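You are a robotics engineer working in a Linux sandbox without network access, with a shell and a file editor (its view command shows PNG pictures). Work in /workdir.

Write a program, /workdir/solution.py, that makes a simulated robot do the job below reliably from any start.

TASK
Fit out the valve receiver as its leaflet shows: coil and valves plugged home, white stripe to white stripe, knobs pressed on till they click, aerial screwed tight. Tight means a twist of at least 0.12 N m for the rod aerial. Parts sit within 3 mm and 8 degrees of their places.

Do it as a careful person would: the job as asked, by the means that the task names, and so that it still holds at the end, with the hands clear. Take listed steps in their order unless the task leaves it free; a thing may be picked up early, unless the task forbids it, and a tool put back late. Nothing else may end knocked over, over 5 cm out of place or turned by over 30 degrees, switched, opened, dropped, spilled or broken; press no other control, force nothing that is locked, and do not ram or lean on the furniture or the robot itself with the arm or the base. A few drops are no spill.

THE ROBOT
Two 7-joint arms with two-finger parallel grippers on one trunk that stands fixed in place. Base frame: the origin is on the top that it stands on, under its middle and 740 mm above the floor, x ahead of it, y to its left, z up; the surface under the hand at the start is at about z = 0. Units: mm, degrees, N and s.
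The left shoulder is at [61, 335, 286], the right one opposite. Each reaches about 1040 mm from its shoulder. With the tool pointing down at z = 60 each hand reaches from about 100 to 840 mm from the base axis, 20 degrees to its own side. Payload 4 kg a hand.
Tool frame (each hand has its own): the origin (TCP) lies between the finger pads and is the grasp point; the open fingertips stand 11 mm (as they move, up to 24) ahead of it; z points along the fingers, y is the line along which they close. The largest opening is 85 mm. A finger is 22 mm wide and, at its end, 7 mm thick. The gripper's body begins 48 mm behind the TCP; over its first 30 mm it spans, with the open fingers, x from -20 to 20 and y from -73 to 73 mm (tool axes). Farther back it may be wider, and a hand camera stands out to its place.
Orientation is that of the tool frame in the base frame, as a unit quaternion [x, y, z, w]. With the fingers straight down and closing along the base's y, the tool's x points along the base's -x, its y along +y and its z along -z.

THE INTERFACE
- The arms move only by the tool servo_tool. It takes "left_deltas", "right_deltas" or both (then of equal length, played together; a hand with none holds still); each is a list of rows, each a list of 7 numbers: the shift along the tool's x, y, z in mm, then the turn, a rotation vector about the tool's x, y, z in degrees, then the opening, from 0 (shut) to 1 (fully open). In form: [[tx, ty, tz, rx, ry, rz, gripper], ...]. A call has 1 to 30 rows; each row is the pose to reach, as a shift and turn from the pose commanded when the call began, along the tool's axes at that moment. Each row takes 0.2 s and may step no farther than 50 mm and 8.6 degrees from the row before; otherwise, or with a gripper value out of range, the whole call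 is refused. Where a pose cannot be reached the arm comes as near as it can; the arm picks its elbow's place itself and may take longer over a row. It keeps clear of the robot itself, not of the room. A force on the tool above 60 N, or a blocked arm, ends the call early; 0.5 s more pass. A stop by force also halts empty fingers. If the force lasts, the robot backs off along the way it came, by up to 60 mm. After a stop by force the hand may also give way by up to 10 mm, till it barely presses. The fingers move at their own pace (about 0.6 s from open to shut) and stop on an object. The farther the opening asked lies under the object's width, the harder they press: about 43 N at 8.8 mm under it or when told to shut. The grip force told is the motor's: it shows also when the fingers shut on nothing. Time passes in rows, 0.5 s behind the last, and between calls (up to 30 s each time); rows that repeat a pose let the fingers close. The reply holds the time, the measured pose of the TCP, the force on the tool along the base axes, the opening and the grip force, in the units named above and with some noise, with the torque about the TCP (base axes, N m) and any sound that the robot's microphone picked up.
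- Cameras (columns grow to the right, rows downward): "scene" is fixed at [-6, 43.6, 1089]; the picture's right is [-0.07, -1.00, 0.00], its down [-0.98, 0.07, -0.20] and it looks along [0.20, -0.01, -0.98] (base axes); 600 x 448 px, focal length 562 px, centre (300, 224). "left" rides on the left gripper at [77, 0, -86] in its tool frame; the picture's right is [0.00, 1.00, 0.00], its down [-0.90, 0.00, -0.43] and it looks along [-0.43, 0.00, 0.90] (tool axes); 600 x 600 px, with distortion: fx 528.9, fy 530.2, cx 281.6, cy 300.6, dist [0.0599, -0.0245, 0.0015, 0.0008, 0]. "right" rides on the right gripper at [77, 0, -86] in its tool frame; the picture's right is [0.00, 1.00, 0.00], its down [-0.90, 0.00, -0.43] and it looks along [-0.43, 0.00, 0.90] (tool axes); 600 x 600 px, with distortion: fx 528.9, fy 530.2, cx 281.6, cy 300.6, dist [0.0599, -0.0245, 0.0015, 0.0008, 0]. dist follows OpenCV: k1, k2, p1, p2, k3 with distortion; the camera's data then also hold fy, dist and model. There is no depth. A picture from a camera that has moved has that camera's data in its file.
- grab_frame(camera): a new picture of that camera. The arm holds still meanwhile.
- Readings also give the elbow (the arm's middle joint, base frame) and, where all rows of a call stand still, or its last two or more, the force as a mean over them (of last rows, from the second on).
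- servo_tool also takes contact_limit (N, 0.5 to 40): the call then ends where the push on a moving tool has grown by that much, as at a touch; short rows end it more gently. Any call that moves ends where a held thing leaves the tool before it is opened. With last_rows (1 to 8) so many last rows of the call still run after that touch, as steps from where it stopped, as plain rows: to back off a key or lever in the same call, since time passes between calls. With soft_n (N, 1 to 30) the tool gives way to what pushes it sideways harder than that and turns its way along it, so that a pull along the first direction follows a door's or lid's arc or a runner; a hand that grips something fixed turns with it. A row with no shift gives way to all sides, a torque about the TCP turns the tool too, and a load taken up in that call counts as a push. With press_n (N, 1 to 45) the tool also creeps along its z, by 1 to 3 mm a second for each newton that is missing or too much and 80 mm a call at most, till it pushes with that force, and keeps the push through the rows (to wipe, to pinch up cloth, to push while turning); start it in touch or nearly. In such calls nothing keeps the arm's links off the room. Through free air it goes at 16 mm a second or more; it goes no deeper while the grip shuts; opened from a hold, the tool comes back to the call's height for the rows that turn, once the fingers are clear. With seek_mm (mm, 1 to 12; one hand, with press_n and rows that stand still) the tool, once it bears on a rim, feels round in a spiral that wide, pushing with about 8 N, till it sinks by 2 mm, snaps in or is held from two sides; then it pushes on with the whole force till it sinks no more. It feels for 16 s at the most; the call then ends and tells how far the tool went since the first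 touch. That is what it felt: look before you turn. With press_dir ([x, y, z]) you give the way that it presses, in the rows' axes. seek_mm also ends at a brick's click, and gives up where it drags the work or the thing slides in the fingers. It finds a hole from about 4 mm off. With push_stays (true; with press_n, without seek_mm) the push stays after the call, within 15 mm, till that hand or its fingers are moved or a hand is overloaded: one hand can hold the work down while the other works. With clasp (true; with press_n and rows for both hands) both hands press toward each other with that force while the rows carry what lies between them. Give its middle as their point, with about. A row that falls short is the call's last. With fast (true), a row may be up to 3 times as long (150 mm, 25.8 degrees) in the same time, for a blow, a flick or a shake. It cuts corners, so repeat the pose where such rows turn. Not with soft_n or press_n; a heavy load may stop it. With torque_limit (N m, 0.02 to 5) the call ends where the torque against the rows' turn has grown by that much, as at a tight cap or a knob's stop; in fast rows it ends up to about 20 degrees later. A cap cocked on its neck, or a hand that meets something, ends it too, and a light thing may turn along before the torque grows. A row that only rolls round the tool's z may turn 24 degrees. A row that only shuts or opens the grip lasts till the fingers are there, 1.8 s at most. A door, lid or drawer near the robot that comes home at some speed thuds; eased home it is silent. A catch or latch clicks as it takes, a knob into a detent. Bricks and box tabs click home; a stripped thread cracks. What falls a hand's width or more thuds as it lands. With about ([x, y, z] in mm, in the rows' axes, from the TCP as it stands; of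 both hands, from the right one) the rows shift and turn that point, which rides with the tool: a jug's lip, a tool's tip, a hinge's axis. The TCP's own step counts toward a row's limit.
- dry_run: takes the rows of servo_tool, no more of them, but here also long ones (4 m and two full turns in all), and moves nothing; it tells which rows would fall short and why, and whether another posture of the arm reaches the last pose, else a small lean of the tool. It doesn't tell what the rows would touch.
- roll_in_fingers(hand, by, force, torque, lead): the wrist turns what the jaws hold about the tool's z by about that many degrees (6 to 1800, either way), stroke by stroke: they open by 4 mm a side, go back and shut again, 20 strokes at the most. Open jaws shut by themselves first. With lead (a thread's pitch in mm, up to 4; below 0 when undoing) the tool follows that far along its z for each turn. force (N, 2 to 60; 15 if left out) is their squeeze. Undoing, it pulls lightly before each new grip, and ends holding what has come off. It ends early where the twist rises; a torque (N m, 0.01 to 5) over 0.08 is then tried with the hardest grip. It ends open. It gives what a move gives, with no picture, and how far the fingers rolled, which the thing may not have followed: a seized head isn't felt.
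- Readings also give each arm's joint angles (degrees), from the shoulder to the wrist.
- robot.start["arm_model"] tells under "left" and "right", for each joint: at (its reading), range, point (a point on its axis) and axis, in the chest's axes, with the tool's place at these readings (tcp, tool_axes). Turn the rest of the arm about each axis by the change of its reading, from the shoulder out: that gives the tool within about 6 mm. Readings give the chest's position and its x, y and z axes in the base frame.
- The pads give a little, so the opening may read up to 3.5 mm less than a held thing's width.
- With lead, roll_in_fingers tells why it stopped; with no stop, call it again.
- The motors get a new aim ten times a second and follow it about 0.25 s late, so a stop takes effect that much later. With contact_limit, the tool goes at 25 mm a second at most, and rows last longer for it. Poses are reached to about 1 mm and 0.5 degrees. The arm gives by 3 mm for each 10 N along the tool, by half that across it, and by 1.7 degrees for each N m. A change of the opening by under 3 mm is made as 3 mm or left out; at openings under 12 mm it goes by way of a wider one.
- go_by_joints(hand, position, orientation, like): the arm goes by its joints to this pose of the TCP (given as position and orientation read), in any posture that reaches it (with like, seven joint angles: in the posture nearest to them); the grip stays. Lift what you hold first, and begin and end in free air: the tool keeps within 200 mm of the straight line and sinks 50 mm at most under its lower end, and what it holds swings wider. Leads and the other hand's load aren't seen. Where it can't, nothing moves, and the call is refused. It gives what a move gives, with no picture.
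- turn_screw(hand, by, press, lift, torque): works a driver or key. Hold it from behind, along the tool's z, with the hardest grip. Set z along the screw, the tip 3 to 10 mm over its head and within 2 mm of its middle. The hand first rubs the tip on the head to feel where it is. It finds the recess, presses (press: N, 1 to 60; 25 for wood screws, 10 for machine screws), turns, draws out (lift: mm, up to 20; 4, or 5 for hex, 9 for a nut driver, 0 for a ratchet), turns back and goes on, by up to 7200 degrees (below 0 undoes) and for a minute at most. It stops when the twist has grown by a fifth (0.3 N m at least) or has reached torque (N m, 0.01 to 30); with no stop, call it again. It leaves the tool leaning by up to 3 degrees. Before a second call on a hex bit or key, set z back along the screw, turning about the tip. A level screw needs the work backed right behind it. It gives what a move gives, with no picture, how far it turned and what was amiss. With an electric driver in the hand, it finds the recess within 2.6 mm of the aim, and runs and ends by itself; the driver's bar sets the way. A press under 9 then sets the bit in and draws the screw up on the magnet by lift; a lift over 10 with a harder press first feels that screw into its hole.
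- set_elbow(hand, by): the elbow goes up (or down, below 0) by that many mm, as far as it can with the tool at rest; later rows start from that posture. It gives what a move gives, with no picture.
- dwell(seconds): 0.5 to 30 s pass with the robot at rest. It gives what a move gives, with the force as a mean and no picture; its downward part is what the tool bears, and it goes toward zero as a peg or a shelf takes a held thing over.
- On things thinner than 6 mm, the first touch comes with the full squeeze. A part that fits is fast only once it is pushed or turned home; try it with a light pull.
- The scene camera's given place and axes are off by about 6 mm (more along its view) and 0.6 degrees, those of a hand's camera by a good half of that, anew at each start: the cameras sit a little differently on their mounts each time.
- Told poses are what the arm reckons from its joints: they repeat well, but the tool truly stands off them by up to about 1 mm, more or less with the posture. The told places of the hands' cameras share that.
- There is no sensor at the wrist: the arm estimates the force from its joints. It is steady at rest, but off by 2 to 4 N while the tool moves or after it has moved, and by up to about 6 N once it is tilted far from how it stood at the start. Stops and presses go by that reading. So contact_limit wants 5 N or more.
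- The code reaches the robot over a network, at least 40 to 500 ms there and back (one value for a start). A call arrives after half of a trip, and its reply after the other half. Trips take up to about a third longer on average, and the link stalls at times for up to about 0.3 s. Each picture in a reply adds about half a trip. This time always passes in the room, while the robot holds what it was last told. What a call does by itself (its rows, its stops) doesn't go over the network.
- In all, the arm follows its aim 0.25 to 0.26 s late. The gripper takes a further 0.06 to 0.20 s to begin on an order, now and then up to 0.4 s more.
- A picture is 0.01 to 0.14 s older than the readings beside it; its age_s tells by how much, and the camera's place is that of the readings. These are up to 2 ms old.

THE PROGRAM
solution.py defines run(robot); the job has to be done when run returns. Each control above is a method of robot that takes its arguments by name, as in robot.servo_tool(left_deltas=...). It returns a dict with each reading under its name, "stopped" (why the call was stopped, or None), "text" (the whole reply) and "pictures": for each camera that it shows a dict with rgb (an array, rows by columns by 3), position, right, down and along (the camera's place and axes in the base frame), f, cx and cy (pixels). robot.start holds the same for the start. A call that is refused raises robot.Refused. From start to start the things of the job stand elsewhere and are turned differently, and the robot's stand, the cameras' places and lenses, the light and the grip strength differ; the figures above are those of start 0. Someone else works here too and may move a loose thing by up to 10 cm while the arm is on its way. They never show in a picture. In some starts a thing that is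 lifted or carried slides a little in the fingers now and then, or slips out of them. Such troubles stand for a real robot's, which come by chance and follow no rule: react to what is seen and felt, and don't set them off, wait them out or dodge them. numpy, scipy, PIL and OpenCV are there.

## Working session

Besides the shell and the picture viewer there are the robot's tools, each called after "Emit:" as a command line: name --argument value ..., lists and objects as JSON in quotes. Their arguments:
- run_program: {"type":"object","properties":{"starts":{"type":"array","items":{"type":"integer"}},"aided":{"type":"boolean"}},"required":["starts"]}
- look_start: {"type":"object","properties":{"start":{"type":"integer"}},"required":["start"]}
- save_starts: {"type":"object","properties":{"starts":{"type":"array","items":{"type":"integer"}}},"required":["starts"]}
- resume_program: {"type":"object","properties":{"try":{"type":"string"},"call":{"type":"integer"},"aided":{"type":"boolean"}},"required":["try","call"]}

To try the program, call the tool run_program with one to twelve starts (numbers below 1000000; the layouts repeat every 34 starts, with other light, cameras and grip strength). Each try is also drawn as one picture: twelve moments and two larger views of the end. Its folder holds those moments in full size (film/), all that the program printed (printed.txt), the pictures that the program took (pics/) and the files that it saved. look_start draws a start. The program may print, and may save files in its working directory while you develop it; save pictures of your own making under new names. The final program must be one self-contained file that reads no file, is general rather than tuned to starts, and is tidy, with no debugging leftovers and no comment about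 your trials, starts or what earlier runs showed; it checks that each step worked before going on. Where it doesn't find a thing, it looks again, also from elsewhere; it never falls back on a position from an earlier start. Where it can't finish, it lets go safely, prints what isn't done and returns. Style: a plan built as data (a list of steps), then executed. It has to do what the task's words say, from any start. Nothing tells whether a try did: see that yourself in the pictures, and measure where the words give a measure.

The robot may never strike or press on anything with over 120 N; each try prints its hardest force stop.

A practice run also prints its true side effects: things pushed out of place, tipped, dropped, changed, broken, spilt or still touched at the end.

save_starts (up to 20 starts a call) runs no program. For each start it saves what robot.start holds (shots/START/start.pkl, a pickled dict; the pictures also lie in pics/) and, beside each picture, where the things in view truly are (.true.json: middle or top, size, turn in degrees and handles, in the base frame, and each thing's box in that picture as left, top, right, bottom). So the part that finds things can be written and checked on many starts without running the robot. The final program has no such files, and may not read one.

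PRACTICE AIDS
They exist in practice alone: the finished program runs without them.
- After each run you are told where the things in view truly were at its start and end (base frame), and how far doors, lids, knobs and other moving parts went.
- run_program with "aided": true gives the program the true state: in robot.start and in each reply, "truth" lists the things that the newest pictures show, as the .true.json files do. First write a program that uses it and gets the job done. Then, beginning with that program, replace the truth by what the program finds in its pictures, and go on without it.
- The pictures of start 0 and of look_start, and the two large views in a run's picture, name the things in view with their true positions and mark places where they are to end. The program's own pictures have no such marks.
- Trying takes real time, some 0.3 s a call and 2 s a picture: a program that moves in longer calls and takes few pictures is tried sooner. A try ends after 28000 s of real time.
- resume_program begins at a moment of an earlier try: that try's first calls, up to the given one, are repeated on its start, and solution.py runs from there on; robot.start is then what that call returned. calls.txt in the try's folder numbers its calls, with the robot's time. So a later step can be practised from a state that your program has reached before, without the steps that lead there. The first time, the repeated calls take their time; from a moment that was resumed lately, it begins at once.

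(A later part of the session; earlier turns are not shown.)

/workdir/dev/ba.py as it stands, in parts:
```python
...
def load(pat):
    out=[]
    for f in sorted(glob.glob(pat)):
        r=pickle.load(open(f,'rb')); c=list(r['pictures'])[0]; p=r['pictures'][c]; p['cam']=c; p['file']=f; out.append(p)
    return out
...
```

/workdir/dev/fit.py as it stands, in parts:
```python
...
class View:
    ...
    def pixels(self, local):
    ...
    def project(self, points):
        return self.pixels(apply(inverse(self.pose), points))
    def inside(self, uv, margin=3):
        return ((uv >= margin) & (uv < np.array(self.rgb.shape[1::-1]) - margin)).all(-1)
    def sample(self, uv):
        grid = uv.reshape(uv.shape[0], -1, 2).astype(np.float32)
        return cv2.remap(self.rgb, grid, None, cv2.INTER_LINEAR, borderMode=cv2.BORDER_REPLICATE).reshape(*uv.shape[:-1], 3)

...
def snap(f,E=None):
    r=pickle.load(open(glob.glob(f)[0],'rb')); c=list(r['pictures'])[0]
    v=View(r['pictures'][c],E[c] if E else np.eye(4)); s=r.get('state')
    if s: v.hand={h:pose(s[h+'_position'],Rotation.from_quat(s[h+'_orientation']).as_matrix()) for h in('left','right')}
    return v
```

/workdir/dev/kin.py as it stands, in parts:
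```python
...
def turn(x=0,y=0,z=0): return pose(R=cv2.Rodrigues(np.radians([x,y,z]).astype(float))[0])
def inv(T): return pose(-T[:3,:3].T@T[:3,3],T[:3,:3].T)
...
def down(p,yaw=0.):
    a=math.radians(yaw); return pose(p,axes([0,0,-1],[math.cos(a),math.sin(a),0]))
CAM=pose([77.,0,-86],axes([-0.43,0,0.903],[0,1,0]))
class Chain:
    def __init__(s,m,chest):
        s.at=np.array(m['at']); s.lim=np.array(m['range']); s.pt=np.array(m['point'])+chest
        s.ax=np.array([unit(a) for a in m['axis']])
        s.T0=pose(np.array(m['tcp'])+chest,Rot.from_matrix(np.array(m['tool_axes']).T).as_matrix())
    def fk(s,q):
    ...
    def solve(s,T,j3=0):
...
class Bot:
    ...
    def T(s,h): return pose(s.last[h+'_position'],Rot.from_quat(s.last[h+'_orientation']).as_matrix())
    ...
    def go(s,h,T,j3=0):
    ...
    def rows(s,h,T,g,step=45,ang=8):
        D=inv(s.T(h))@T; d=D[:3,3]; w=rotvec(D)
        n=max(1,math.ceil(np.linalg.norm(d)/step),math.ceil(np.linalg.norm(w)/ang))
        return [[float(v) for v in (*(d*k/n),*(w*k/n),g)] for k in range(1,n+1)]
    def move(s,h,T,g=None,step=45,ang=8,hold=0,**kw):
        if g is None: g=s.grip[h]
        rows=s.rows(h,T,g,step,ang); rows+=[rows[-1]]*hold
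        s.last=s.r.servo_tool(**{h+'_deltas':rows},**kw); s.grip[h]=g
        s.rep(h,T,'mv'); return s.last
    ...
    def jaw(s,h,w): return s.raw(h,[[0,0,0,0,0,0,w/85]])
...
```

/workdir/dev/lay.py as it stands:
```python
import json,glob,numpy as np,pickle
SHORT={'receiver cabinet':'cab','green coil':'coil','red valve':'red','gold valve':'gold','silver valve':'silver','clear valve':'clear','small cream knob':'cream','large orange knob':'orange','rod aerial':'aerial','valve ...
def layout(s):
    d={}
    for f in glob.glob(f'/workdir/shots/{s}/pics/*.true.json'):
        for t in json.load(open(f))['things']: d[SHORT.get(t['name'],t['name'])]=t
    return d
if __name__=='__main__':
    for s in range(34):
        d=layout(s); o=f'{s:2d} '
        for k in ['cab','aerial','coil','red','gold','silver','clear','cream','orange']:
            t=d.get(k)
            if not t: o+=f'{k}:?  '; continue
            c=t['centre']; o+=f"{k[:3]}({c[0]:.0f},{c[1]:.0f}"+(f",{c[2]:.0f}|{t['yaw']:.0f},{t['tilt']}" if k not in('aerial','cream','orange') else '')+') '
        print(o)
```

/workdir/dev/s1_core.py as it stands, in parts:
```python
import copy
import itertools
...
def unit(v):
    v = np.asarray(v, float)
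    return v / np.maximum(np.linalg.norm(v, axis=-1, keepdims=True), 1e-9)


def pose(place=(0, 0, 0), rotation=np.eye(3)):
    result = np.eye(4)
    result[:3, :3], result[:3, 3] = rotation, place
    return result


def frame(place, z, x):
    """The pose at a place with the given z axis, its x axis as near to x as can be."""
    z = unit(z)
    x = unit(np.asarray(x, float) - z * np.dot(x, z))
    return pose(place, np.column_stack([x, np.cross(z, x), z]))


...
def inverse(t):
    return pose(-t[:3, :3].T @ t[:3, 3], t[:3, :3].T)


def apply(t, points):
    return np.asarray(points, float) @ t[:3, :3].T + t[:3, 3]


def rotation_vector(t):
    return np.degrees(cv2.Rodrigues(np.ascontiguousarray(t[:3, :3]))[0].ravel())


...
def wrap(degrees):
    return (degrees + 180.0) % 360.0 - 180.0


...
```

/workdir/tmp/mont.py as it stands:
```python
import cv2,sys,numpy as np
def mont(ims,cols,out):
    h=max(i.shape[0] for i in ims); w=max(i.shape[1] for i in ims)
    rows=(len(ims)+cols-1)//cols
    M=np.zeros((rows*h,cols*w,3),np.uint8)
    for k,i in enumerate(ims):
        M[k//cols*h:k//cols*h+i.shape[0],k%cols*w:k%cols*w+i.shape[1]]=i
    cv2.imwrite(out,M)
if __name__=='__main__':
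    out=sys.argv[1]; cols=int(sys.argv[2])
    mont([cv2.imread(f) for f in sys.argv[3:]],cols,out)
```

View /workdir/tmp/a.png

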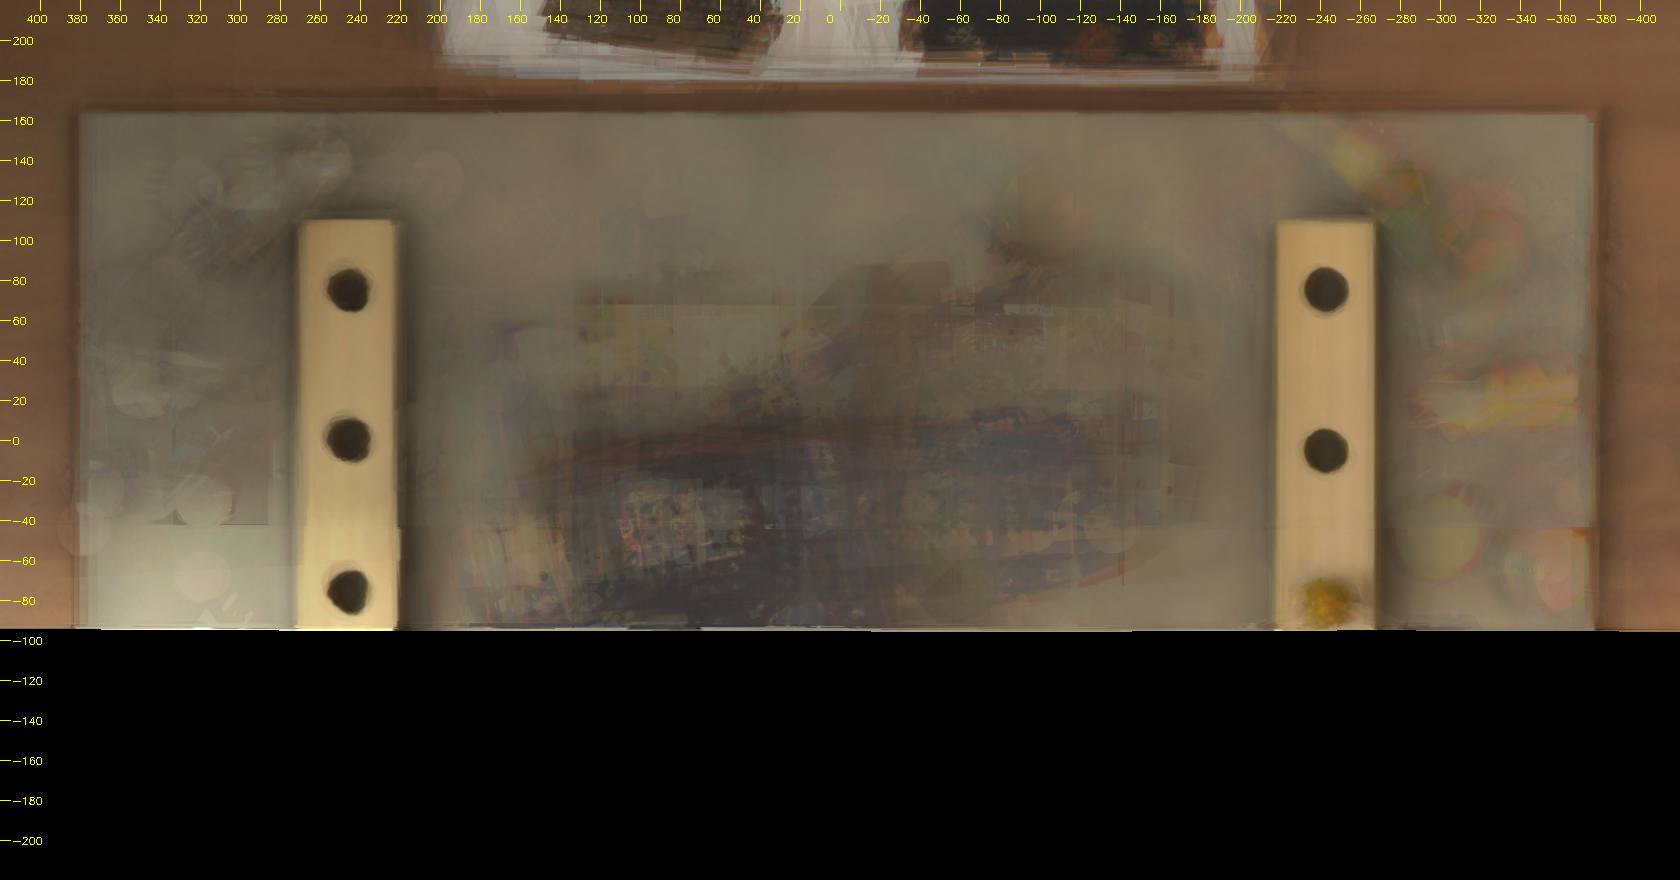

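```bash
cd /workdir && cat > dev/s2_shapes.py <<'E'


# ---------------------------------------------------------------------------------------------
# Solids: what may be touched, and what hides other things from a camera
# ---------------------------------------------------------------------------------------------

SIGNS = np.array(list(itertools.product((-1.0, 1.0), repeat=3)))


class Solid:
    """A box with rounded edges; a rod is such a box with no thickness of its own."""

    def __init__(self, place, half, radius=0.0):
        self.pose, self.half, self.radius = place, np.asarray(half, float), radius

    def moved(self, t):
        return Solid(t @ self.pose, self.half, self.radius)

    def distance(self, points):
        beyond = np.abs((points - self.pose[:3, 3]) @ self.pose[:3, :3]) - self.half
        return np.linalg.norm(np.maximum(beyond, 0), axis=-1) + np.minimum(beyond.max(-1), 0) - self.radius

    def grid(self, gap):
        """Points on the faces of the box, before its edges are rounded."""
        steps = [np.linspace(-h, h, math.ceil(2 * h / gap) + 1) for h in self.half]
        points = np.array(list(itertools.product(*steps)))
        return apply(self.pose, points[(np.abs(points) >= self.half - 1e-6).any(1)])


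def box(low, high, radius=0.0):
    low, high = np.asarray(low, float), np.asarray(high, float)
    return Solid(pose((low + high) / 2), np.maximum(np.abs(high - low) / 2 - radius, 0), radius)


def rod(a, b, radius, wide=0.0):
    """A rod from a to b; with wide, a slab that reaches so much farther along x."""
    a, b = np.asarray(a, float), np.asarray(b, float)
    across = (1, 0, 0) if abs(unit(b - a)[0]) < 0.9 else (0, 1, 0)
    return Solid(frame((a + b) / 2, b - a, across), (wide, 0, np.linalg.norm(b - a) / 2), radius)


def moved(solids, t):
    return [solid.moved(t) for solid in solids]


def balls(solids):
    """Rows of x, y, z and radius that stand in for the solids when these move."""
    grids = [solid.grid(max(solid.radius, 7.0)) for solid in solids]
    return np.vstack([np.c_[grid, np.full(len(grid), solid.radius)] for grid, solid in zip(grids, solids)])


def placed(rows, poses):
    """The balls at one pose, or at each of a stack of poses."""
    poses = np.asarray(poses)
    points = rows[:, :3] @ np.swapaxes(poses[..., :3, :3], -1, -2) + poses[..., None, :3, 3]
    return np.concatenate([points, np.broadcast_to(rows[:, 3:], (*points.shape[:-1], 1))], -1)


def clearance(rows, solids, enough=60.0):
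    """The least gap between a set of balls (or each of a stack of sets) and the solids."""
    points = rows[..., :3].reshape(-1, 3)
    low, high = points.min(0), points.max(0)
    reach = np.linalg.norm(high - low) / 2 + rows[..., 3].max() + enough
    gap = np.full(rows.shape[:-2], enough)
    for solid in solids:
        if solid.distance((low + high) / 2) < reach:
            gap = np.minimum(gap, (solid.distance(rows[..., :3]) - rows[..., 3]).min(-1))
    return gap


# ---------------------------------------------------------------------------------------------
# The robot's shape and kinematics
# ---------------------------------------------------------------------------------------------

FULL_OPENING = 85.0
WRIST = 310.0
CAMERA = frame((77, 0, -86), (-0.43, 0, 0.903), (0, 1, 0))
MAST = [rod((0, 0, 0), (0, 0, 1100), 24), box((-60, -56, 0), (60, 56, 20), 10), box((-20, -30, 0), (80, 30, 60), 5)]


def fingertip(opening):
    """How far the fingertips stand ahead of the TCP."""
    return math.sqrt(57.0 ** 2 - (opening / 2 - 6.3) ** 2) - 33.0


def finger_solids(opening):
    tip, gap, solids = fingertip(opening), opening / 2, []
    for side in (-1, 1):
        knee = (0, side * (gap + 24), tip - 55)
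        solids += [box((-11, side * gap, tip - 38), (11, side * (gap + 7.5), tip), 1),
                   rod((0, side * (gap + 7), tip - 32), knee, 7, wide=6),
                   rod(knee, (0, side * 58, -76), 8, wide=10)]
    return solids


PALM = [box((-20, -45, -80), (20, 45, -48), 8), rod((0, 0, -112), (0, 0, -150), 42),
        box((-21, -21, -26), (21, 21, 2), 8).moved(CAMERA), box((30, -20, -145), (85, 20, -105), 10)]


@functools.lru_cache(maxsize=None)
def hand_balls(opening):
    return balls(finger_solids(opening) + PALM)


class Arm:
    """Forward and inverse kinematics of one arm, from the model that the robot tells."""

    def __init__(self, model, chest):
        self.at, self.limits = np.array(model["at"]), np.array(model["range"])
        self.points, self.axes = np.array(model["point"]) + chest, unit(model["axis"])
        self.tool = frame(np.array(model["tcp"]) + chest, model["tool_axes"][2], model["tool_axes"][0])
        self.shoulder = np.r_[self.points[0, :2], self.points[1, 2]]

    def forward(self, joints):
        """The tool's pose, and a point on each joint's axis with that axis."""
        rotation, offset, points, axes = np.eye(3), np.zeros(3), [], []
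        for point, axis, angle in zip(self.points, self.axes, np.radians(joints - self.at)):
            points.append(rotation @ point + offset)
            axes.append(rotation @ axis)
            rotation = rotation @ cv2.Rodrigues(axis * angle)[0]
            offset = points[-1] - rotation @ point
        return pose(offset, rotation) @ self.tool, np.array(points), np.array(axes)

    def follow(self, goal, joints):
        """The joint angles for the goal that lie next to the given ones, the elbow's swivel kept."""
        joints, free = np.array(joints, float), [0, 1, 3, 4, 5, 6]
        for _ in range(30):
            tool, points, axes = self.forward(joints)
            error = np.r_[(goal - tool)[:3, 3] / 300, np.radians(rotation_vector(goal @ inverse(tool)))]
            if np.abs(error).max() < 2e-4:
                return joints
            jacobian = np.hstack([np.cross(axes, tool[:3, 3] - points) / 300, axes]).T[:, free]
            step = jacobian.T @ np.linalg.solve(jacobian @ jacobian.T + 1e-4 * np.eye(6), error)
            joints[free] += np.degrees(step * min(1.0, 0.5 / np.abs(step).max()))
        return None

    def allows(self, joints, spare=2.0):
        return joints is not None and bool(((joints > self.limits[:, 0] + spare)
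                                            & (joints < self.limits[:, 1] - spare)).all())

    def outward(self, place):
        """The heading from the shoulder to a place."""
        return math.degrees(math.atan2(place[1] - self.shoulder[1], place[0] - self.shoulder[0]))

    def reaches(self, goals):
        """Whether the wrist would be neither too near to the shoulder nor too far from it."""
        span = np.linalg.norm(goals[..., :3, 3] - WRIST * goals[..., :3, 2] - self.shoulder, axis=-1)
        return (span > 255) & (span < 710)

    def posture(self, goal, swivel=0.0):
        """Joint angles for the goal with the elbow up, or None."""
        if not self.reaches(goal):
            return None
        joints = np.array([self.outward(apply(goal, (0, 0, -WRIST))) * self.axes[0, 2], 15, swivel, 105, 0, 55, 0])
        joints[6] = rotation_vector(inverse(self.forward(joints)[0]) @ goal)[2] * np.sign(self.axes[6] @ self.tool[:3, 2])
        joints = self.follow(goal, joints)
        if joints is None:
            return None
        if abs(wrap(joints[4])) > 110:
            joints[4:] = joints[4] + 180, -joints[5], joints[6] + 180
        return wrap(joints) if self.allows(wrap(joints)) else None

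    def base(self):
        return [rod(self.shoulder * (1, 1, 0), self.shoulder, 50)]

    def links(self, joints):
        tool, points, _ = self.forward(joints)
        return [rod(self.shoulder, points[3], 50), rod(points[3], points[5], 46),
                rod(points[5], apply(tool, (0, 0, -150)), 42)]
E
sed -i 's/^import copy$/import copy\nimport functools/' dev/s1_core.py
cat > dev/mk.py <<'E'
import glob
src=''.join(open(f).read() for f in sorted(glob.glob('/workdir/dev/s[0-9]_*.py')))
open('/workdir/dev/sol.py','w').write(src)
E
python dev/mk.py; python - <<'E'
import sys; sys.path.insert(0,'dev')
from fit import snap,mont,pickle,glob
from sol import *
st=pickle.load(open('shots/4/start.pkl','rb'))
ch=np.array(st['chest position']); A={h:Arm(st['arm_model'][h],ch) for h in('left','right')}
print(len(hand_balls(30)))
ims=[]
def hull(im,v,solids,col):
    for s in solids:
        c=apply(inverse(v.pose),apply(s.pose,SIGNS*s.half)); d=np.array([p for p in itertools.product((-1,0,1),repeat=3) if any(p)])
        P=(c[:,None]+unit(d)*s.radius).reshape(-1,3); P=P[P[:,2]>10]
        if len(P)>3: cv2.polylines(im,[cv2.convexHull(v.pixels(P).astype(np.int32))],True,col,1)
fs=sorted(glob.glob('runs/007_start4/snap*'))
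print([f.split('/')[-1][4:-4] for f in fs])
for f in [fs[1],fs[5],fs[6],fs[8],fs[9],'runs/011_start4/snap06*']:
    v=snap(f); im=np.clip(v.rgb[...,::-1]*1.5,0,255).astype(np.uint8).copy(); s=pickle.load(open(glob.glob(f)[0],'rb'))['state']
    for h in A:
        hull(im,v,moved(finger_solids(s[h+'_grip_width']),v.hand[h]),(0,255,0))
        if h not in f: hull(im,v,moved(PALM,v.hand[h])+A[h].links(np.array(s[h+'_joint angles'])),(0,255,255))
        hull(im,v,A[h].base(),(255,0,0))
    hull(im,v,MAST,(255,0,255)); ims.append(im)
mont(ims,3,'tmp/a.png')
E
```

```text
436
['00_left_pre', '01_left_at', '02_left_held', '03_left_lift', '04_left_hand', '05_right_pre', '06_left_pre', '07_right_at', '08_left_at', '09_scene_at', '10_right_held', '11_right_held', '12_left_held', '13_left_insp', '14_left_insp', '15_right_own', '16_left_insp', '17_right_own', '18_left_insp', '19_right_own', '20_left_insp', '21_right_own']
```

View /workdir/tmp/a.png

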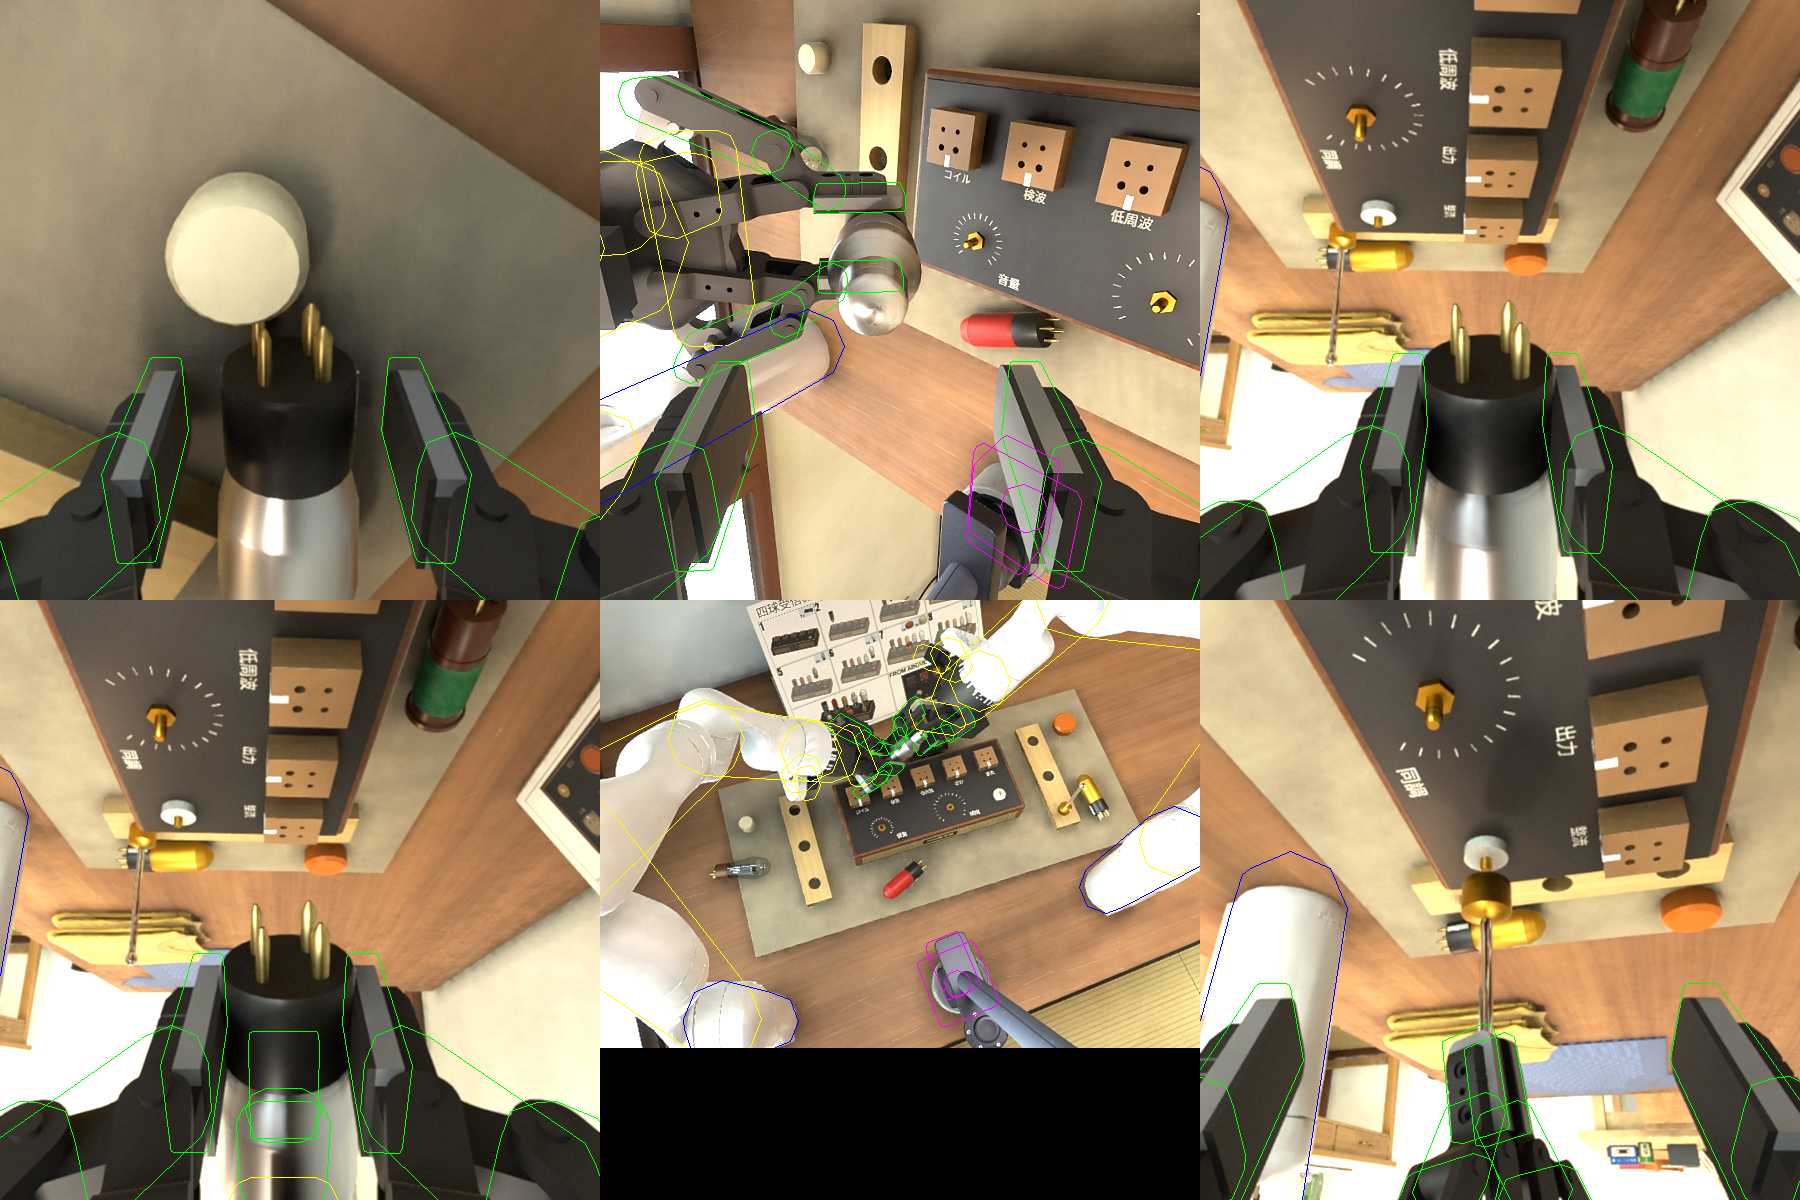

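```bash
cd /workdir && cat > dev/e11.py <<'E'
def look(t,d,dist,up):
    d=unit(d); Cm=pose(np.array(t)-d*dist,axes(d,np.cross(-np.array(up),d))); return Cm@inv(CAM)
def run(robot):
    b=Bot(robot); b.rep=lambda *a:None
    b.go('left',down([400,330,300],0))
    b.go('right',look([0,0,150],[-0.8,1,-0.5],480,[0,0,-1])); b.snap('right')
    b.go('right',look([0,0,300],[-0.5,1,-0.15],480,[0,0,-1])); b.snap('right')
    b.go('left',look([0,0,250],[-0.5,-1,-0.2],480,[0,0,-1])); b.snap('left')
    b.go('left',down([400,100,250],0)); b.jaw('left',30)
    b.go('right',look([420,100,320],[0,1,0],330,[0,0,-1])); b.snap('right')
    b.go('left',down([400,100,250],-90)); b.snap('right')
    b.jaw('left',60); b.snap('right')
E
cat dev/kin.py dev/e11.py > solution.py
```

```text
(no output)
```

Emit:
run_program --starts '[4]' --aided true

```text
start 4: the program ran to its end; ended at 38 s after 15 calls; force stops 0; side effects: none; picture: runs/017_start4/film.png
truly, at the start (base frame, mm): receiver cabinet middle [328.0, -68.0, 49.0], turned -93.0 degrees; green coil middle [442.0, -110.0, 25.0], turned 3.0 degrees; red valve middle [206.0, 26.0, 24.0], turned -160.0 degrees; gold valve middle [230.0, -374.0, 24.0], turned 89.0 degrees; silver valve middle [455.0, 211.0, 26.0], turned 45.0 degrees; clear valve middle [331.0, 300.0, 26.0], turned 28.0 degrees; small cream knob middle [416.0, 266.0, 19.0], turned -67.0 degrees; large orange knob middle [393.0, -395.0, 19.0], turned 22.0 degrees; rod aerial middle [224.0, -307.0, 88.0], turned 87.0 degrees; valve receiver leaflet middle [639.0, -85.0, 133.0], turned -87.0 degrees; beige work board middle [318.0, -68.0, 17.0], turned -93.0 degrees
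truly, at the end (base frame, mm): receiver cabinet middle [328.0, -68.0, 49.0], turned -93.0 degrees; green coil middle [442.0, -110.0, 25.0], turned 3.0 degrees; red valve middle [206.0, 26.0, 24.0], turned -160.0 degrees; gold valve middle [230.0, -374.0, 24.0], turned 89.0 degrees; silver valve middle [455.0, 211.0, 26.0], turned 45.0 degrees; clear valve middle [331.0, 300.0, 26.0], turned 28.0 degrees; small cream knob middle [416.0, 266.0, 19.0], turned -67.0 degrees; large orange knob middle [393.0, -395.0, 19.0], turned 22.0 degrees; rod aerial middle [224.0, -307.0, 88.0], turned 87.0 degrees; beige work board middle [318.0, -68.0, 17.0], turned -93.0 degrees; valve receiver leaflet middle [639.0, -85.0, 133.0], turned -87.0 degrees
plan [ -0.2   5.5   0.  102.1   0.   72.4   0.2]
plan [-19.    3.8   0.  117.9 -21.6  96.2 -27.2]
plan [-46.3   5.3   0.  114.  -15.9 115.4 -16.5]
plan [-45.6   5.8   0.  118.5 -15.2 108.2 -15.4]
plan [ 33.9  17.1   0.   97.    0.   65.9 -33.9]
   | ["left joints allow a turn about the tool's z of: [270.0, -150.0]", 'stops so far: 1']
plan [-11.   17.3   0.  112.7 -63.6  81.7 -49.5]
plan [33.9 17.1  0.  97.   0.  65.9 56.1]
   | ["left joints allow a turn about the tool's z of: [130.0, -300.0]", 'stops so far: 1']
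```

```bash
cd /workdir && cat > tmp/ov.py <<'E'
import sys; sys.path.insert(0,'dev')
from fit import snap,mont,pickle,glob
from sol import *
st=pickle.load(open('shots/4/start.pkl','rb'))
ch=np.array(st['chest position']); A={h:Arm(st['arm_model'][h],ch) for h in('left','right')}
ims=[]
def hull(im,v,solids,col):
    for s in solids:
        c=apply(inverse(v.pose),apply(s.pose,SIGNS*s.half)); d=np.array([p for p in itertools.product((-1,-.5,0,.5,1),repeat=3) if any(p)])
        P=(c[:,None]+unit(d)*s.radius).reshape(-1,3); P=P[P[:,2]>10]
        if len(P)>3: cv2.polylines(im,[cv2.convexHull(v.pixels(P).astype(np.int32))],True,col,1)
for i,f in enumerate(sorted(glob.glob('runs/017_start4/snap*'))):
    v=snap(f); im=np.clip(255*(v.rgb[...,::-1]/255)**0.6,0,255).astype(np.uint8).copy(); s=pickle.load(open(f,'rb'))['state']
    for h in A:
        if h not in f and i>2:
            hull(im,v,moved(finger_solids(s[h+'_grip_width']),v.hand[h]),(0,255,0))
            hull(im,v,moved(PALM,v.hand[h])+A[h].links(np.array(s[h+'_joint angles'])),(0,255,255))
    if i<3:
        if len(sys.argv)>1: hull(im,v,MAST,(255,0,255))
        else:
          for x in range(-150,151,50):
            for z in range(0,601,50):
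                u=v.project([x,0,z]).astype(int); cv2.circle(im,tuple(u),2,(0,0,255) if x==0 else (0,255,0),-1)
                if x==0 and z%100==0: cv2.putText(im,str(z),tuple(u),0,0.4,(0,0,255))
    ims.append(im)
mont(ims,3,'tmp/a.png')
E
python tmp/ov.py
```

```text
(no output)
```

View /workdir/tmp/a.png

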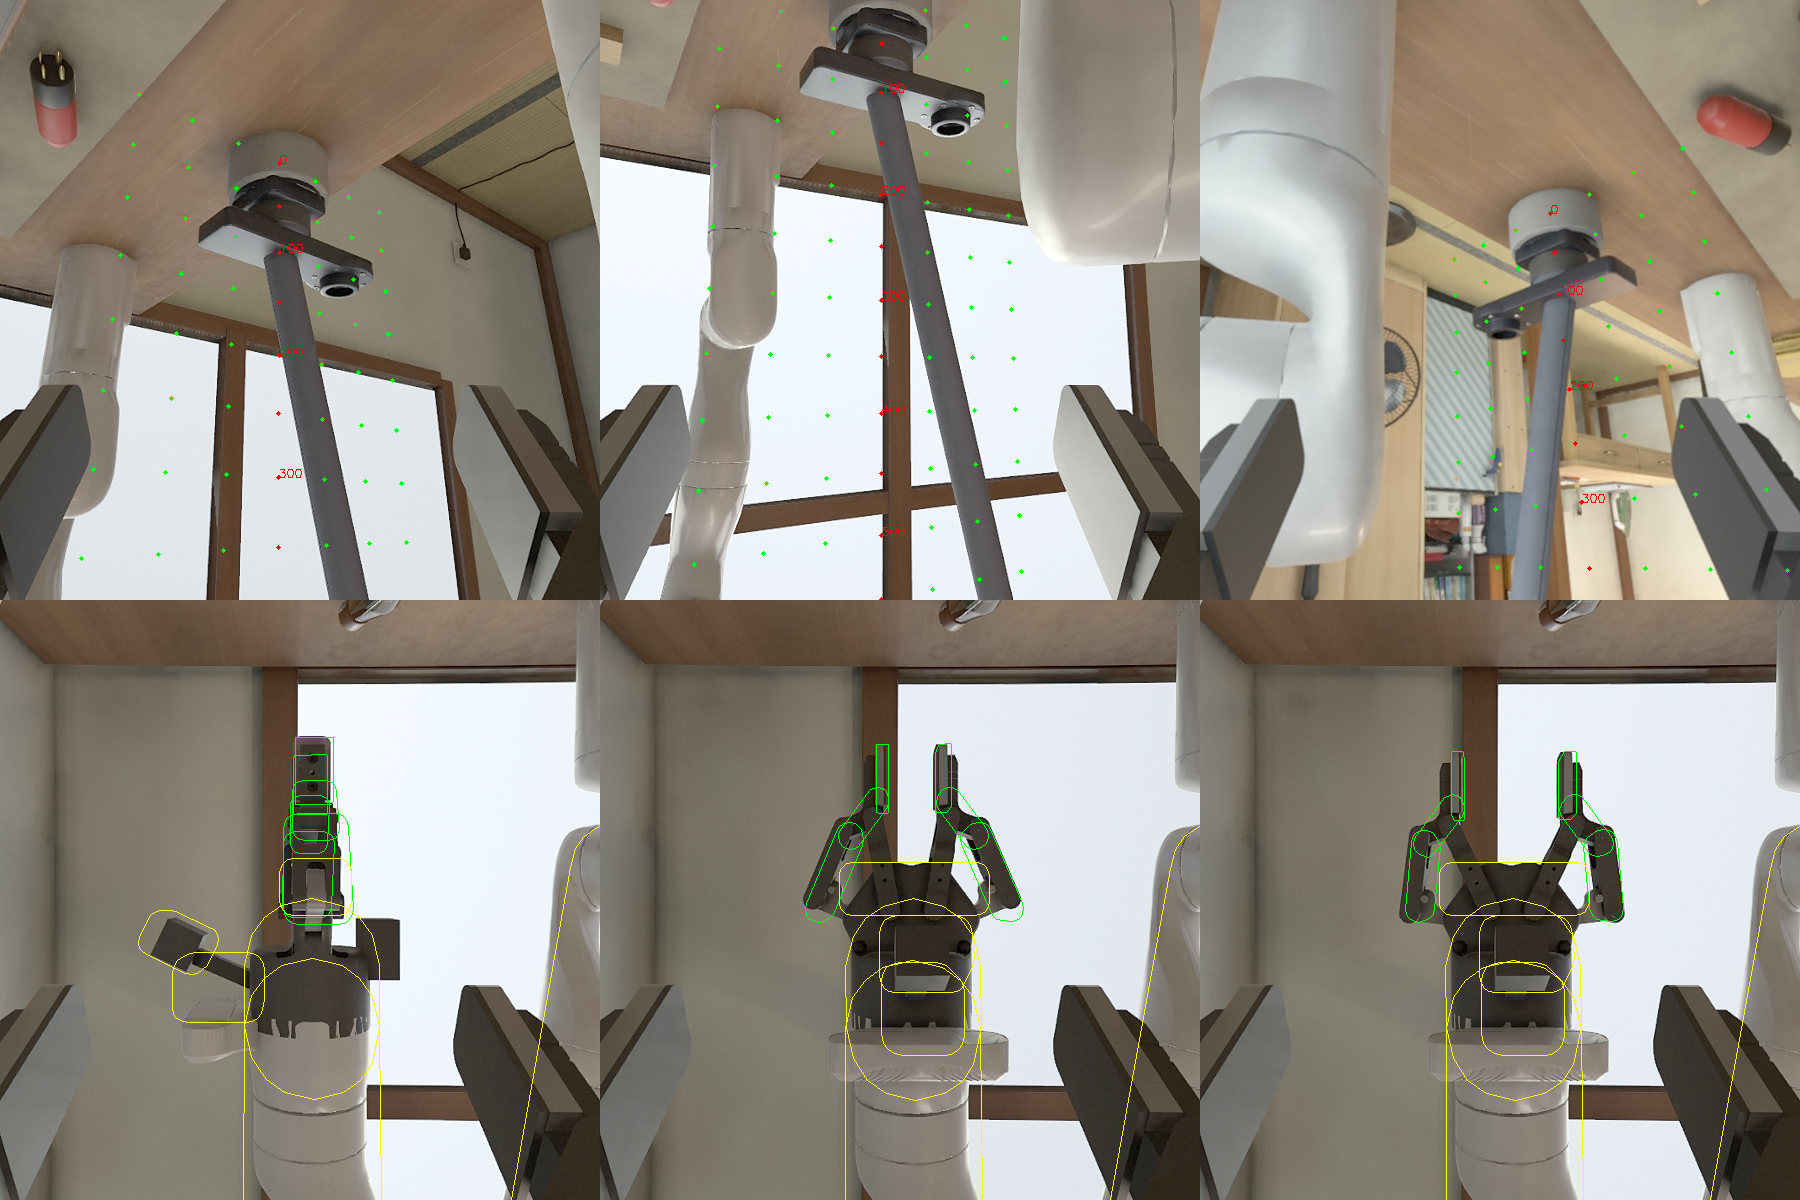

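```bash
cd /workdir && python - <<'E'
s=open('dev/s2_shapes.py').read()
s=s.replace('''MAST = [rod((0, 0, 0), (0, 0, 1100), 24), box((-60, -56, 0), (60, 56, 20), 10), box((-20, -30, 0), (80, 30, 60), 5)]''',
'''MAST = [rod((0, 0, 0), (0, 0, 30), 50), box((-115, -28, 78), (75, 28, 104), 4), rod((0, 0, 100), (-260, 0, 1000), 17)]''')
s=s.replace('''        knee = (0, side * (gap + 24), tip - 55)
''','''        knee = (0, side * (gap + 25), tip - 53)
''').replace('''                   rod((0, side * (gap + 7), tip - 32), knee, 7, wide=6),
                   rod(knee, (0, side * 58, -76), 8, wide=10)]''','''                   box((-8, side * (gap + 7), tip - 38), (8, side * (gap + 13), tip - 7), 3),
                   rod((0, side * (gap + 7), tip - 38), knee, 7, wide=6),
                   rod(knee, (0, side * (56 + gap / 5), -77), 8, wide=6)]''')
s=s.replace('''PALM = [box((-20, -45, -80), (20, 45, -48), 8), rod((0, 0, -112), (0, 0, -150), 42),
        box((-21, -21, -26), (21, 21, 2), 8).moved(CAMERA), box((30, -20, -145), (85, 20, -105), 10)]''',
'''PALM = [box((-20, -42, -90), (20, 42, -48), 16), rod((0, 0, -122), (0, 0, -150), 41),
        box((-21, -21, -26), (21, 21, 2), 12).moved(CAMERA), box((-55, -25, -124), (-20, 25, -84), 14),
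        box((30, -48, -172), (82, 48, -136), 16)]''')
s=s.replace("rod(points[5], apply(tool, (0, 0, -150)), 42)]","rod(points[5], apply(tool, (0, 0, -150)), 40)]")
open('dev/s2_shapes.py','w').write(s)
E
python dev/mk.py; python - <<'E'
import sys; sys.path.insert(0,'dev')
from fit import *
from lay import *
cols={'coil':(0,200,0),'red':(0,0,255),'gold':(0,200,255),'silver':(200,200,200),'clear':(255,200,0),'cream':(200,255,255),'orange':(0,100,255),'table':(60,80,140),'rack':(255,0,255),'board':(255,100,100)}
im=np.zeros((900,1800,3),np.uint8)
st={k:[] for k in cols}
for s in range(12):
    d=layout(s); b=d['board']; B=pose([*b['centre'][:2],0])@turn(z=b['yaw']+90)
    for f in sorted(glob.glob(f'runs/016_start{s}/snap*sur.pkl')):
        v=snap(f)
        def get(P):
            uv=v.project(P); ok=v.inside(uv)&((uv[:,1]<380)|(abs(uv[:,0]-290)<170))
            return np.log(v.sample(uv[None])[0][ok]+8)
        rnd=np.random.rand(2000,3)*2-1
        bd=get(apply(B,rnd*[370,160,0]+[0,0,9])); rg=bd[:,0]-bd[:,1]; gb=bd[:,1]-bd[:,2]
        k=(abs(rg-.08)<.13)&(abs(gb-.2)<.15)&(bd[:,1]>np.log(70)); ref=np.median(bd[k],0)
        st['board'].append(ref[None])
        S={k:get(d[k]['centre']+rnd[:150]*[10,10,0]) for k in list(cols)[:7]}
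        S['rack']=get(apply(B,np.r_[rnd[:50]*[15,15,0]+[40,245,25],rnd[:50]*[15,15,0]+[40,-245,25]])); S['table']=get(apply(B,np.r_[rnd[:50]*[100,15,0]+[0,420,0],rnd[:50]*[100,15,0]+[0,-420,0]]))
        for k,c in S.items():
            c=c-ref; st[k].append(c)
            for p in c[:40]:
                a,bb,l=p[0]-p[1],p[1]-p[2],p.mean()
                cv2.circle(im,(int(300+a*400),int(650-bb*400)),1,cols[k],-1); cv2.circle(im,(int(1200+a*400),int(350-l*300)),1,cols[k],-1)
for k,c in st.items():
    c=np.vstack(c); F=np.c_[c[:,0]-c[:,1],c[:,1]-c[:,2],c.mean(1)]
    print(k,np.percentile(F,[5,25,50,75,95],axis=0).T.round(2).tolist())
E
```

```text
numpy/_core/fromnumeric.py:3860: RuntimeWarning: Mean of empty slice.
  return _methods._mean(a, axis=axis, dtype=dtype,
numpy/_core/_methods.py:136: RuntimeWarning: invalid value encountered in divide
  ret = um.true_divide(
Traceback (most recent call last):
  File "<stdin>", line 24, in <module>
ValueError: cannot convert float NaN to integer
```

```bash
cd /workdir && python - <<'E'
import sys; sys.path.insert(0,'dev')
from fit import *
from lay import *
cols=['coil','red','gold','silver','clear','cream','orange','table','rack','board']
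st={k:[] for k in cols}; refs=[]
for s in range(12):
    d=layout(s); b=d['board']; B=pose([*b['centre'][:2],0])@turn(z=b['yaw']+90)
    for cam in('left','right'):
        V=[snap(f) for f in sorted(glob.glob(f'runs/016_start{s}/snap*{cam}_sur.pkl'))]
        def get(P):
            o=[]
            for v in V:
                uv=v.project(P); ok=v.inside(uv)&((uv[:,1]<380)|(abs(uv[:,0]-290)<170))
                o.append(np.log(v.sample(uv[None])[0][ok]+8))
            return np.vstack(o)
        rnd=np.random.rand(2000,3)*2-1
        bd=get(apply(B,rnd*[370,160,0]+[0,0,9])); rg=bd[:,0]-bd[:,1]; gb=bd[:,1]-bd[:,2]
        k=(abs(rg-.08)<.15)&(abs(gb-.2)<.2)&(bd[:,1]>np.log(70)); ref=np.median(bd[k],0)
        st['board'].append(bd[k]-ref); refs.append([ref[0]-ref[1],ref[1]-ref[2],np.exp(ref.mean())])
        S={k:get(d[k]['centre']+rnd[:150]*[10,10,0]) for k in cols[:7]}
        S['rack']=get(apply(B,np.r_[rnd[:50]*[15,15,0]+[40,245,25],rnd[:50]*[15,15,0]+[40,-245,25]])); S['table']=get(apply(B,np.r_[rnd[:50]*[100,15,0]+[0,420,0],rnd[:50]*[100,15,0]+[0,-420,0]]))
        for k,c in S.items(): st[k].append(c-ref)
print('ref',np.percentile(refs,[0,25,50,75,100],axis=0).T.round(2).tolist())
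for k,c in st.items():
    c=np.vstack(c); F=np.c_[c[:,0]-c[:,1],c[:,1]-c[:,2],c.mean(1)]
    print(k,np.percentile(F,[5,25,50,75,95],axis=0).T.round(2).tolist())
E
```

```text
ref [[0.03, 0.08, 0.1, 0.12, 0.17], [0.14, 0.18, 0.19, 0.21, 0.25], [94.36, 108.38, 115.38, 117.8, 146.66]]
coil [[-0.79, -0.71, -0.45, 0.24, 0.34], [-0.08, 0.06, 0.2, 0.29, 0.35], [-0.88, -0.66, -0.51, -0.35, -0.12]]
red [[-0.03, 0.61, 0.79, 0.94, 1.07], [-0.19, -0.14, -0.1, -0.04, 0.03], [-0.65, -0.29, -0.0, 0.23, 0.66]]
gold [[0.0, 0.14, 0.18, 0.22, 0.29], [0.1, 0.79, 0.89, 0.96, 1.06], [-0.79, -0.43, -0.25, -0.03, 0.28]]
silver [[-0.12, -0.09, -0.07, -0.04, 0.05], [-0.19, -0.14, -0.11, -0.08, 0.02], [-0.31, -0.01, 0.17, 0.41, 0.83]]
clear [[-0.15, -0.11, -0.08, -0.05, 0.0], [-0.21, -0.15, -0.06, -0.0, 0.06], [-1.0, -0.73, -0.52, -0.08, 0.42]]
cream [[-0.07, -0.05, -0.03, -0.01, 0.02], [-0.07, -0.03, -0.0, 0.03, 0.09], [-0.07, 0.28, 0.44, 0.53, 0.62]]
orange [[0.31, 0.42, 0.45, 0.48, 0.51], [0.13, 0.35, 0.42, 0.56, 0.7], [-0.48, -0.19, -0.09, 0.08, 0.19]]
table [[0.12, 0.17, 0.19, 0.21, 0.23], [0.02, 0.07, 0.1, 0.12, 0.17], [-0.54, -0.27, -0.17, -0.06, 0.17]]
rack [[0.04, 0.05, 0.07, 0.08, 0.1], [0.1, 0.13, 0.15, 0.17, 0.21], [0.07, 0.16, 0.23, 0.3, 0.43]]
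board [[-0.07, -0.04, -0.01, 0.01, 0.12], [-0.16, -0.1, -0.01, 0.02, 0.08], [-0.45, -0.18, 0.0, 0.13, 0.51]]
```

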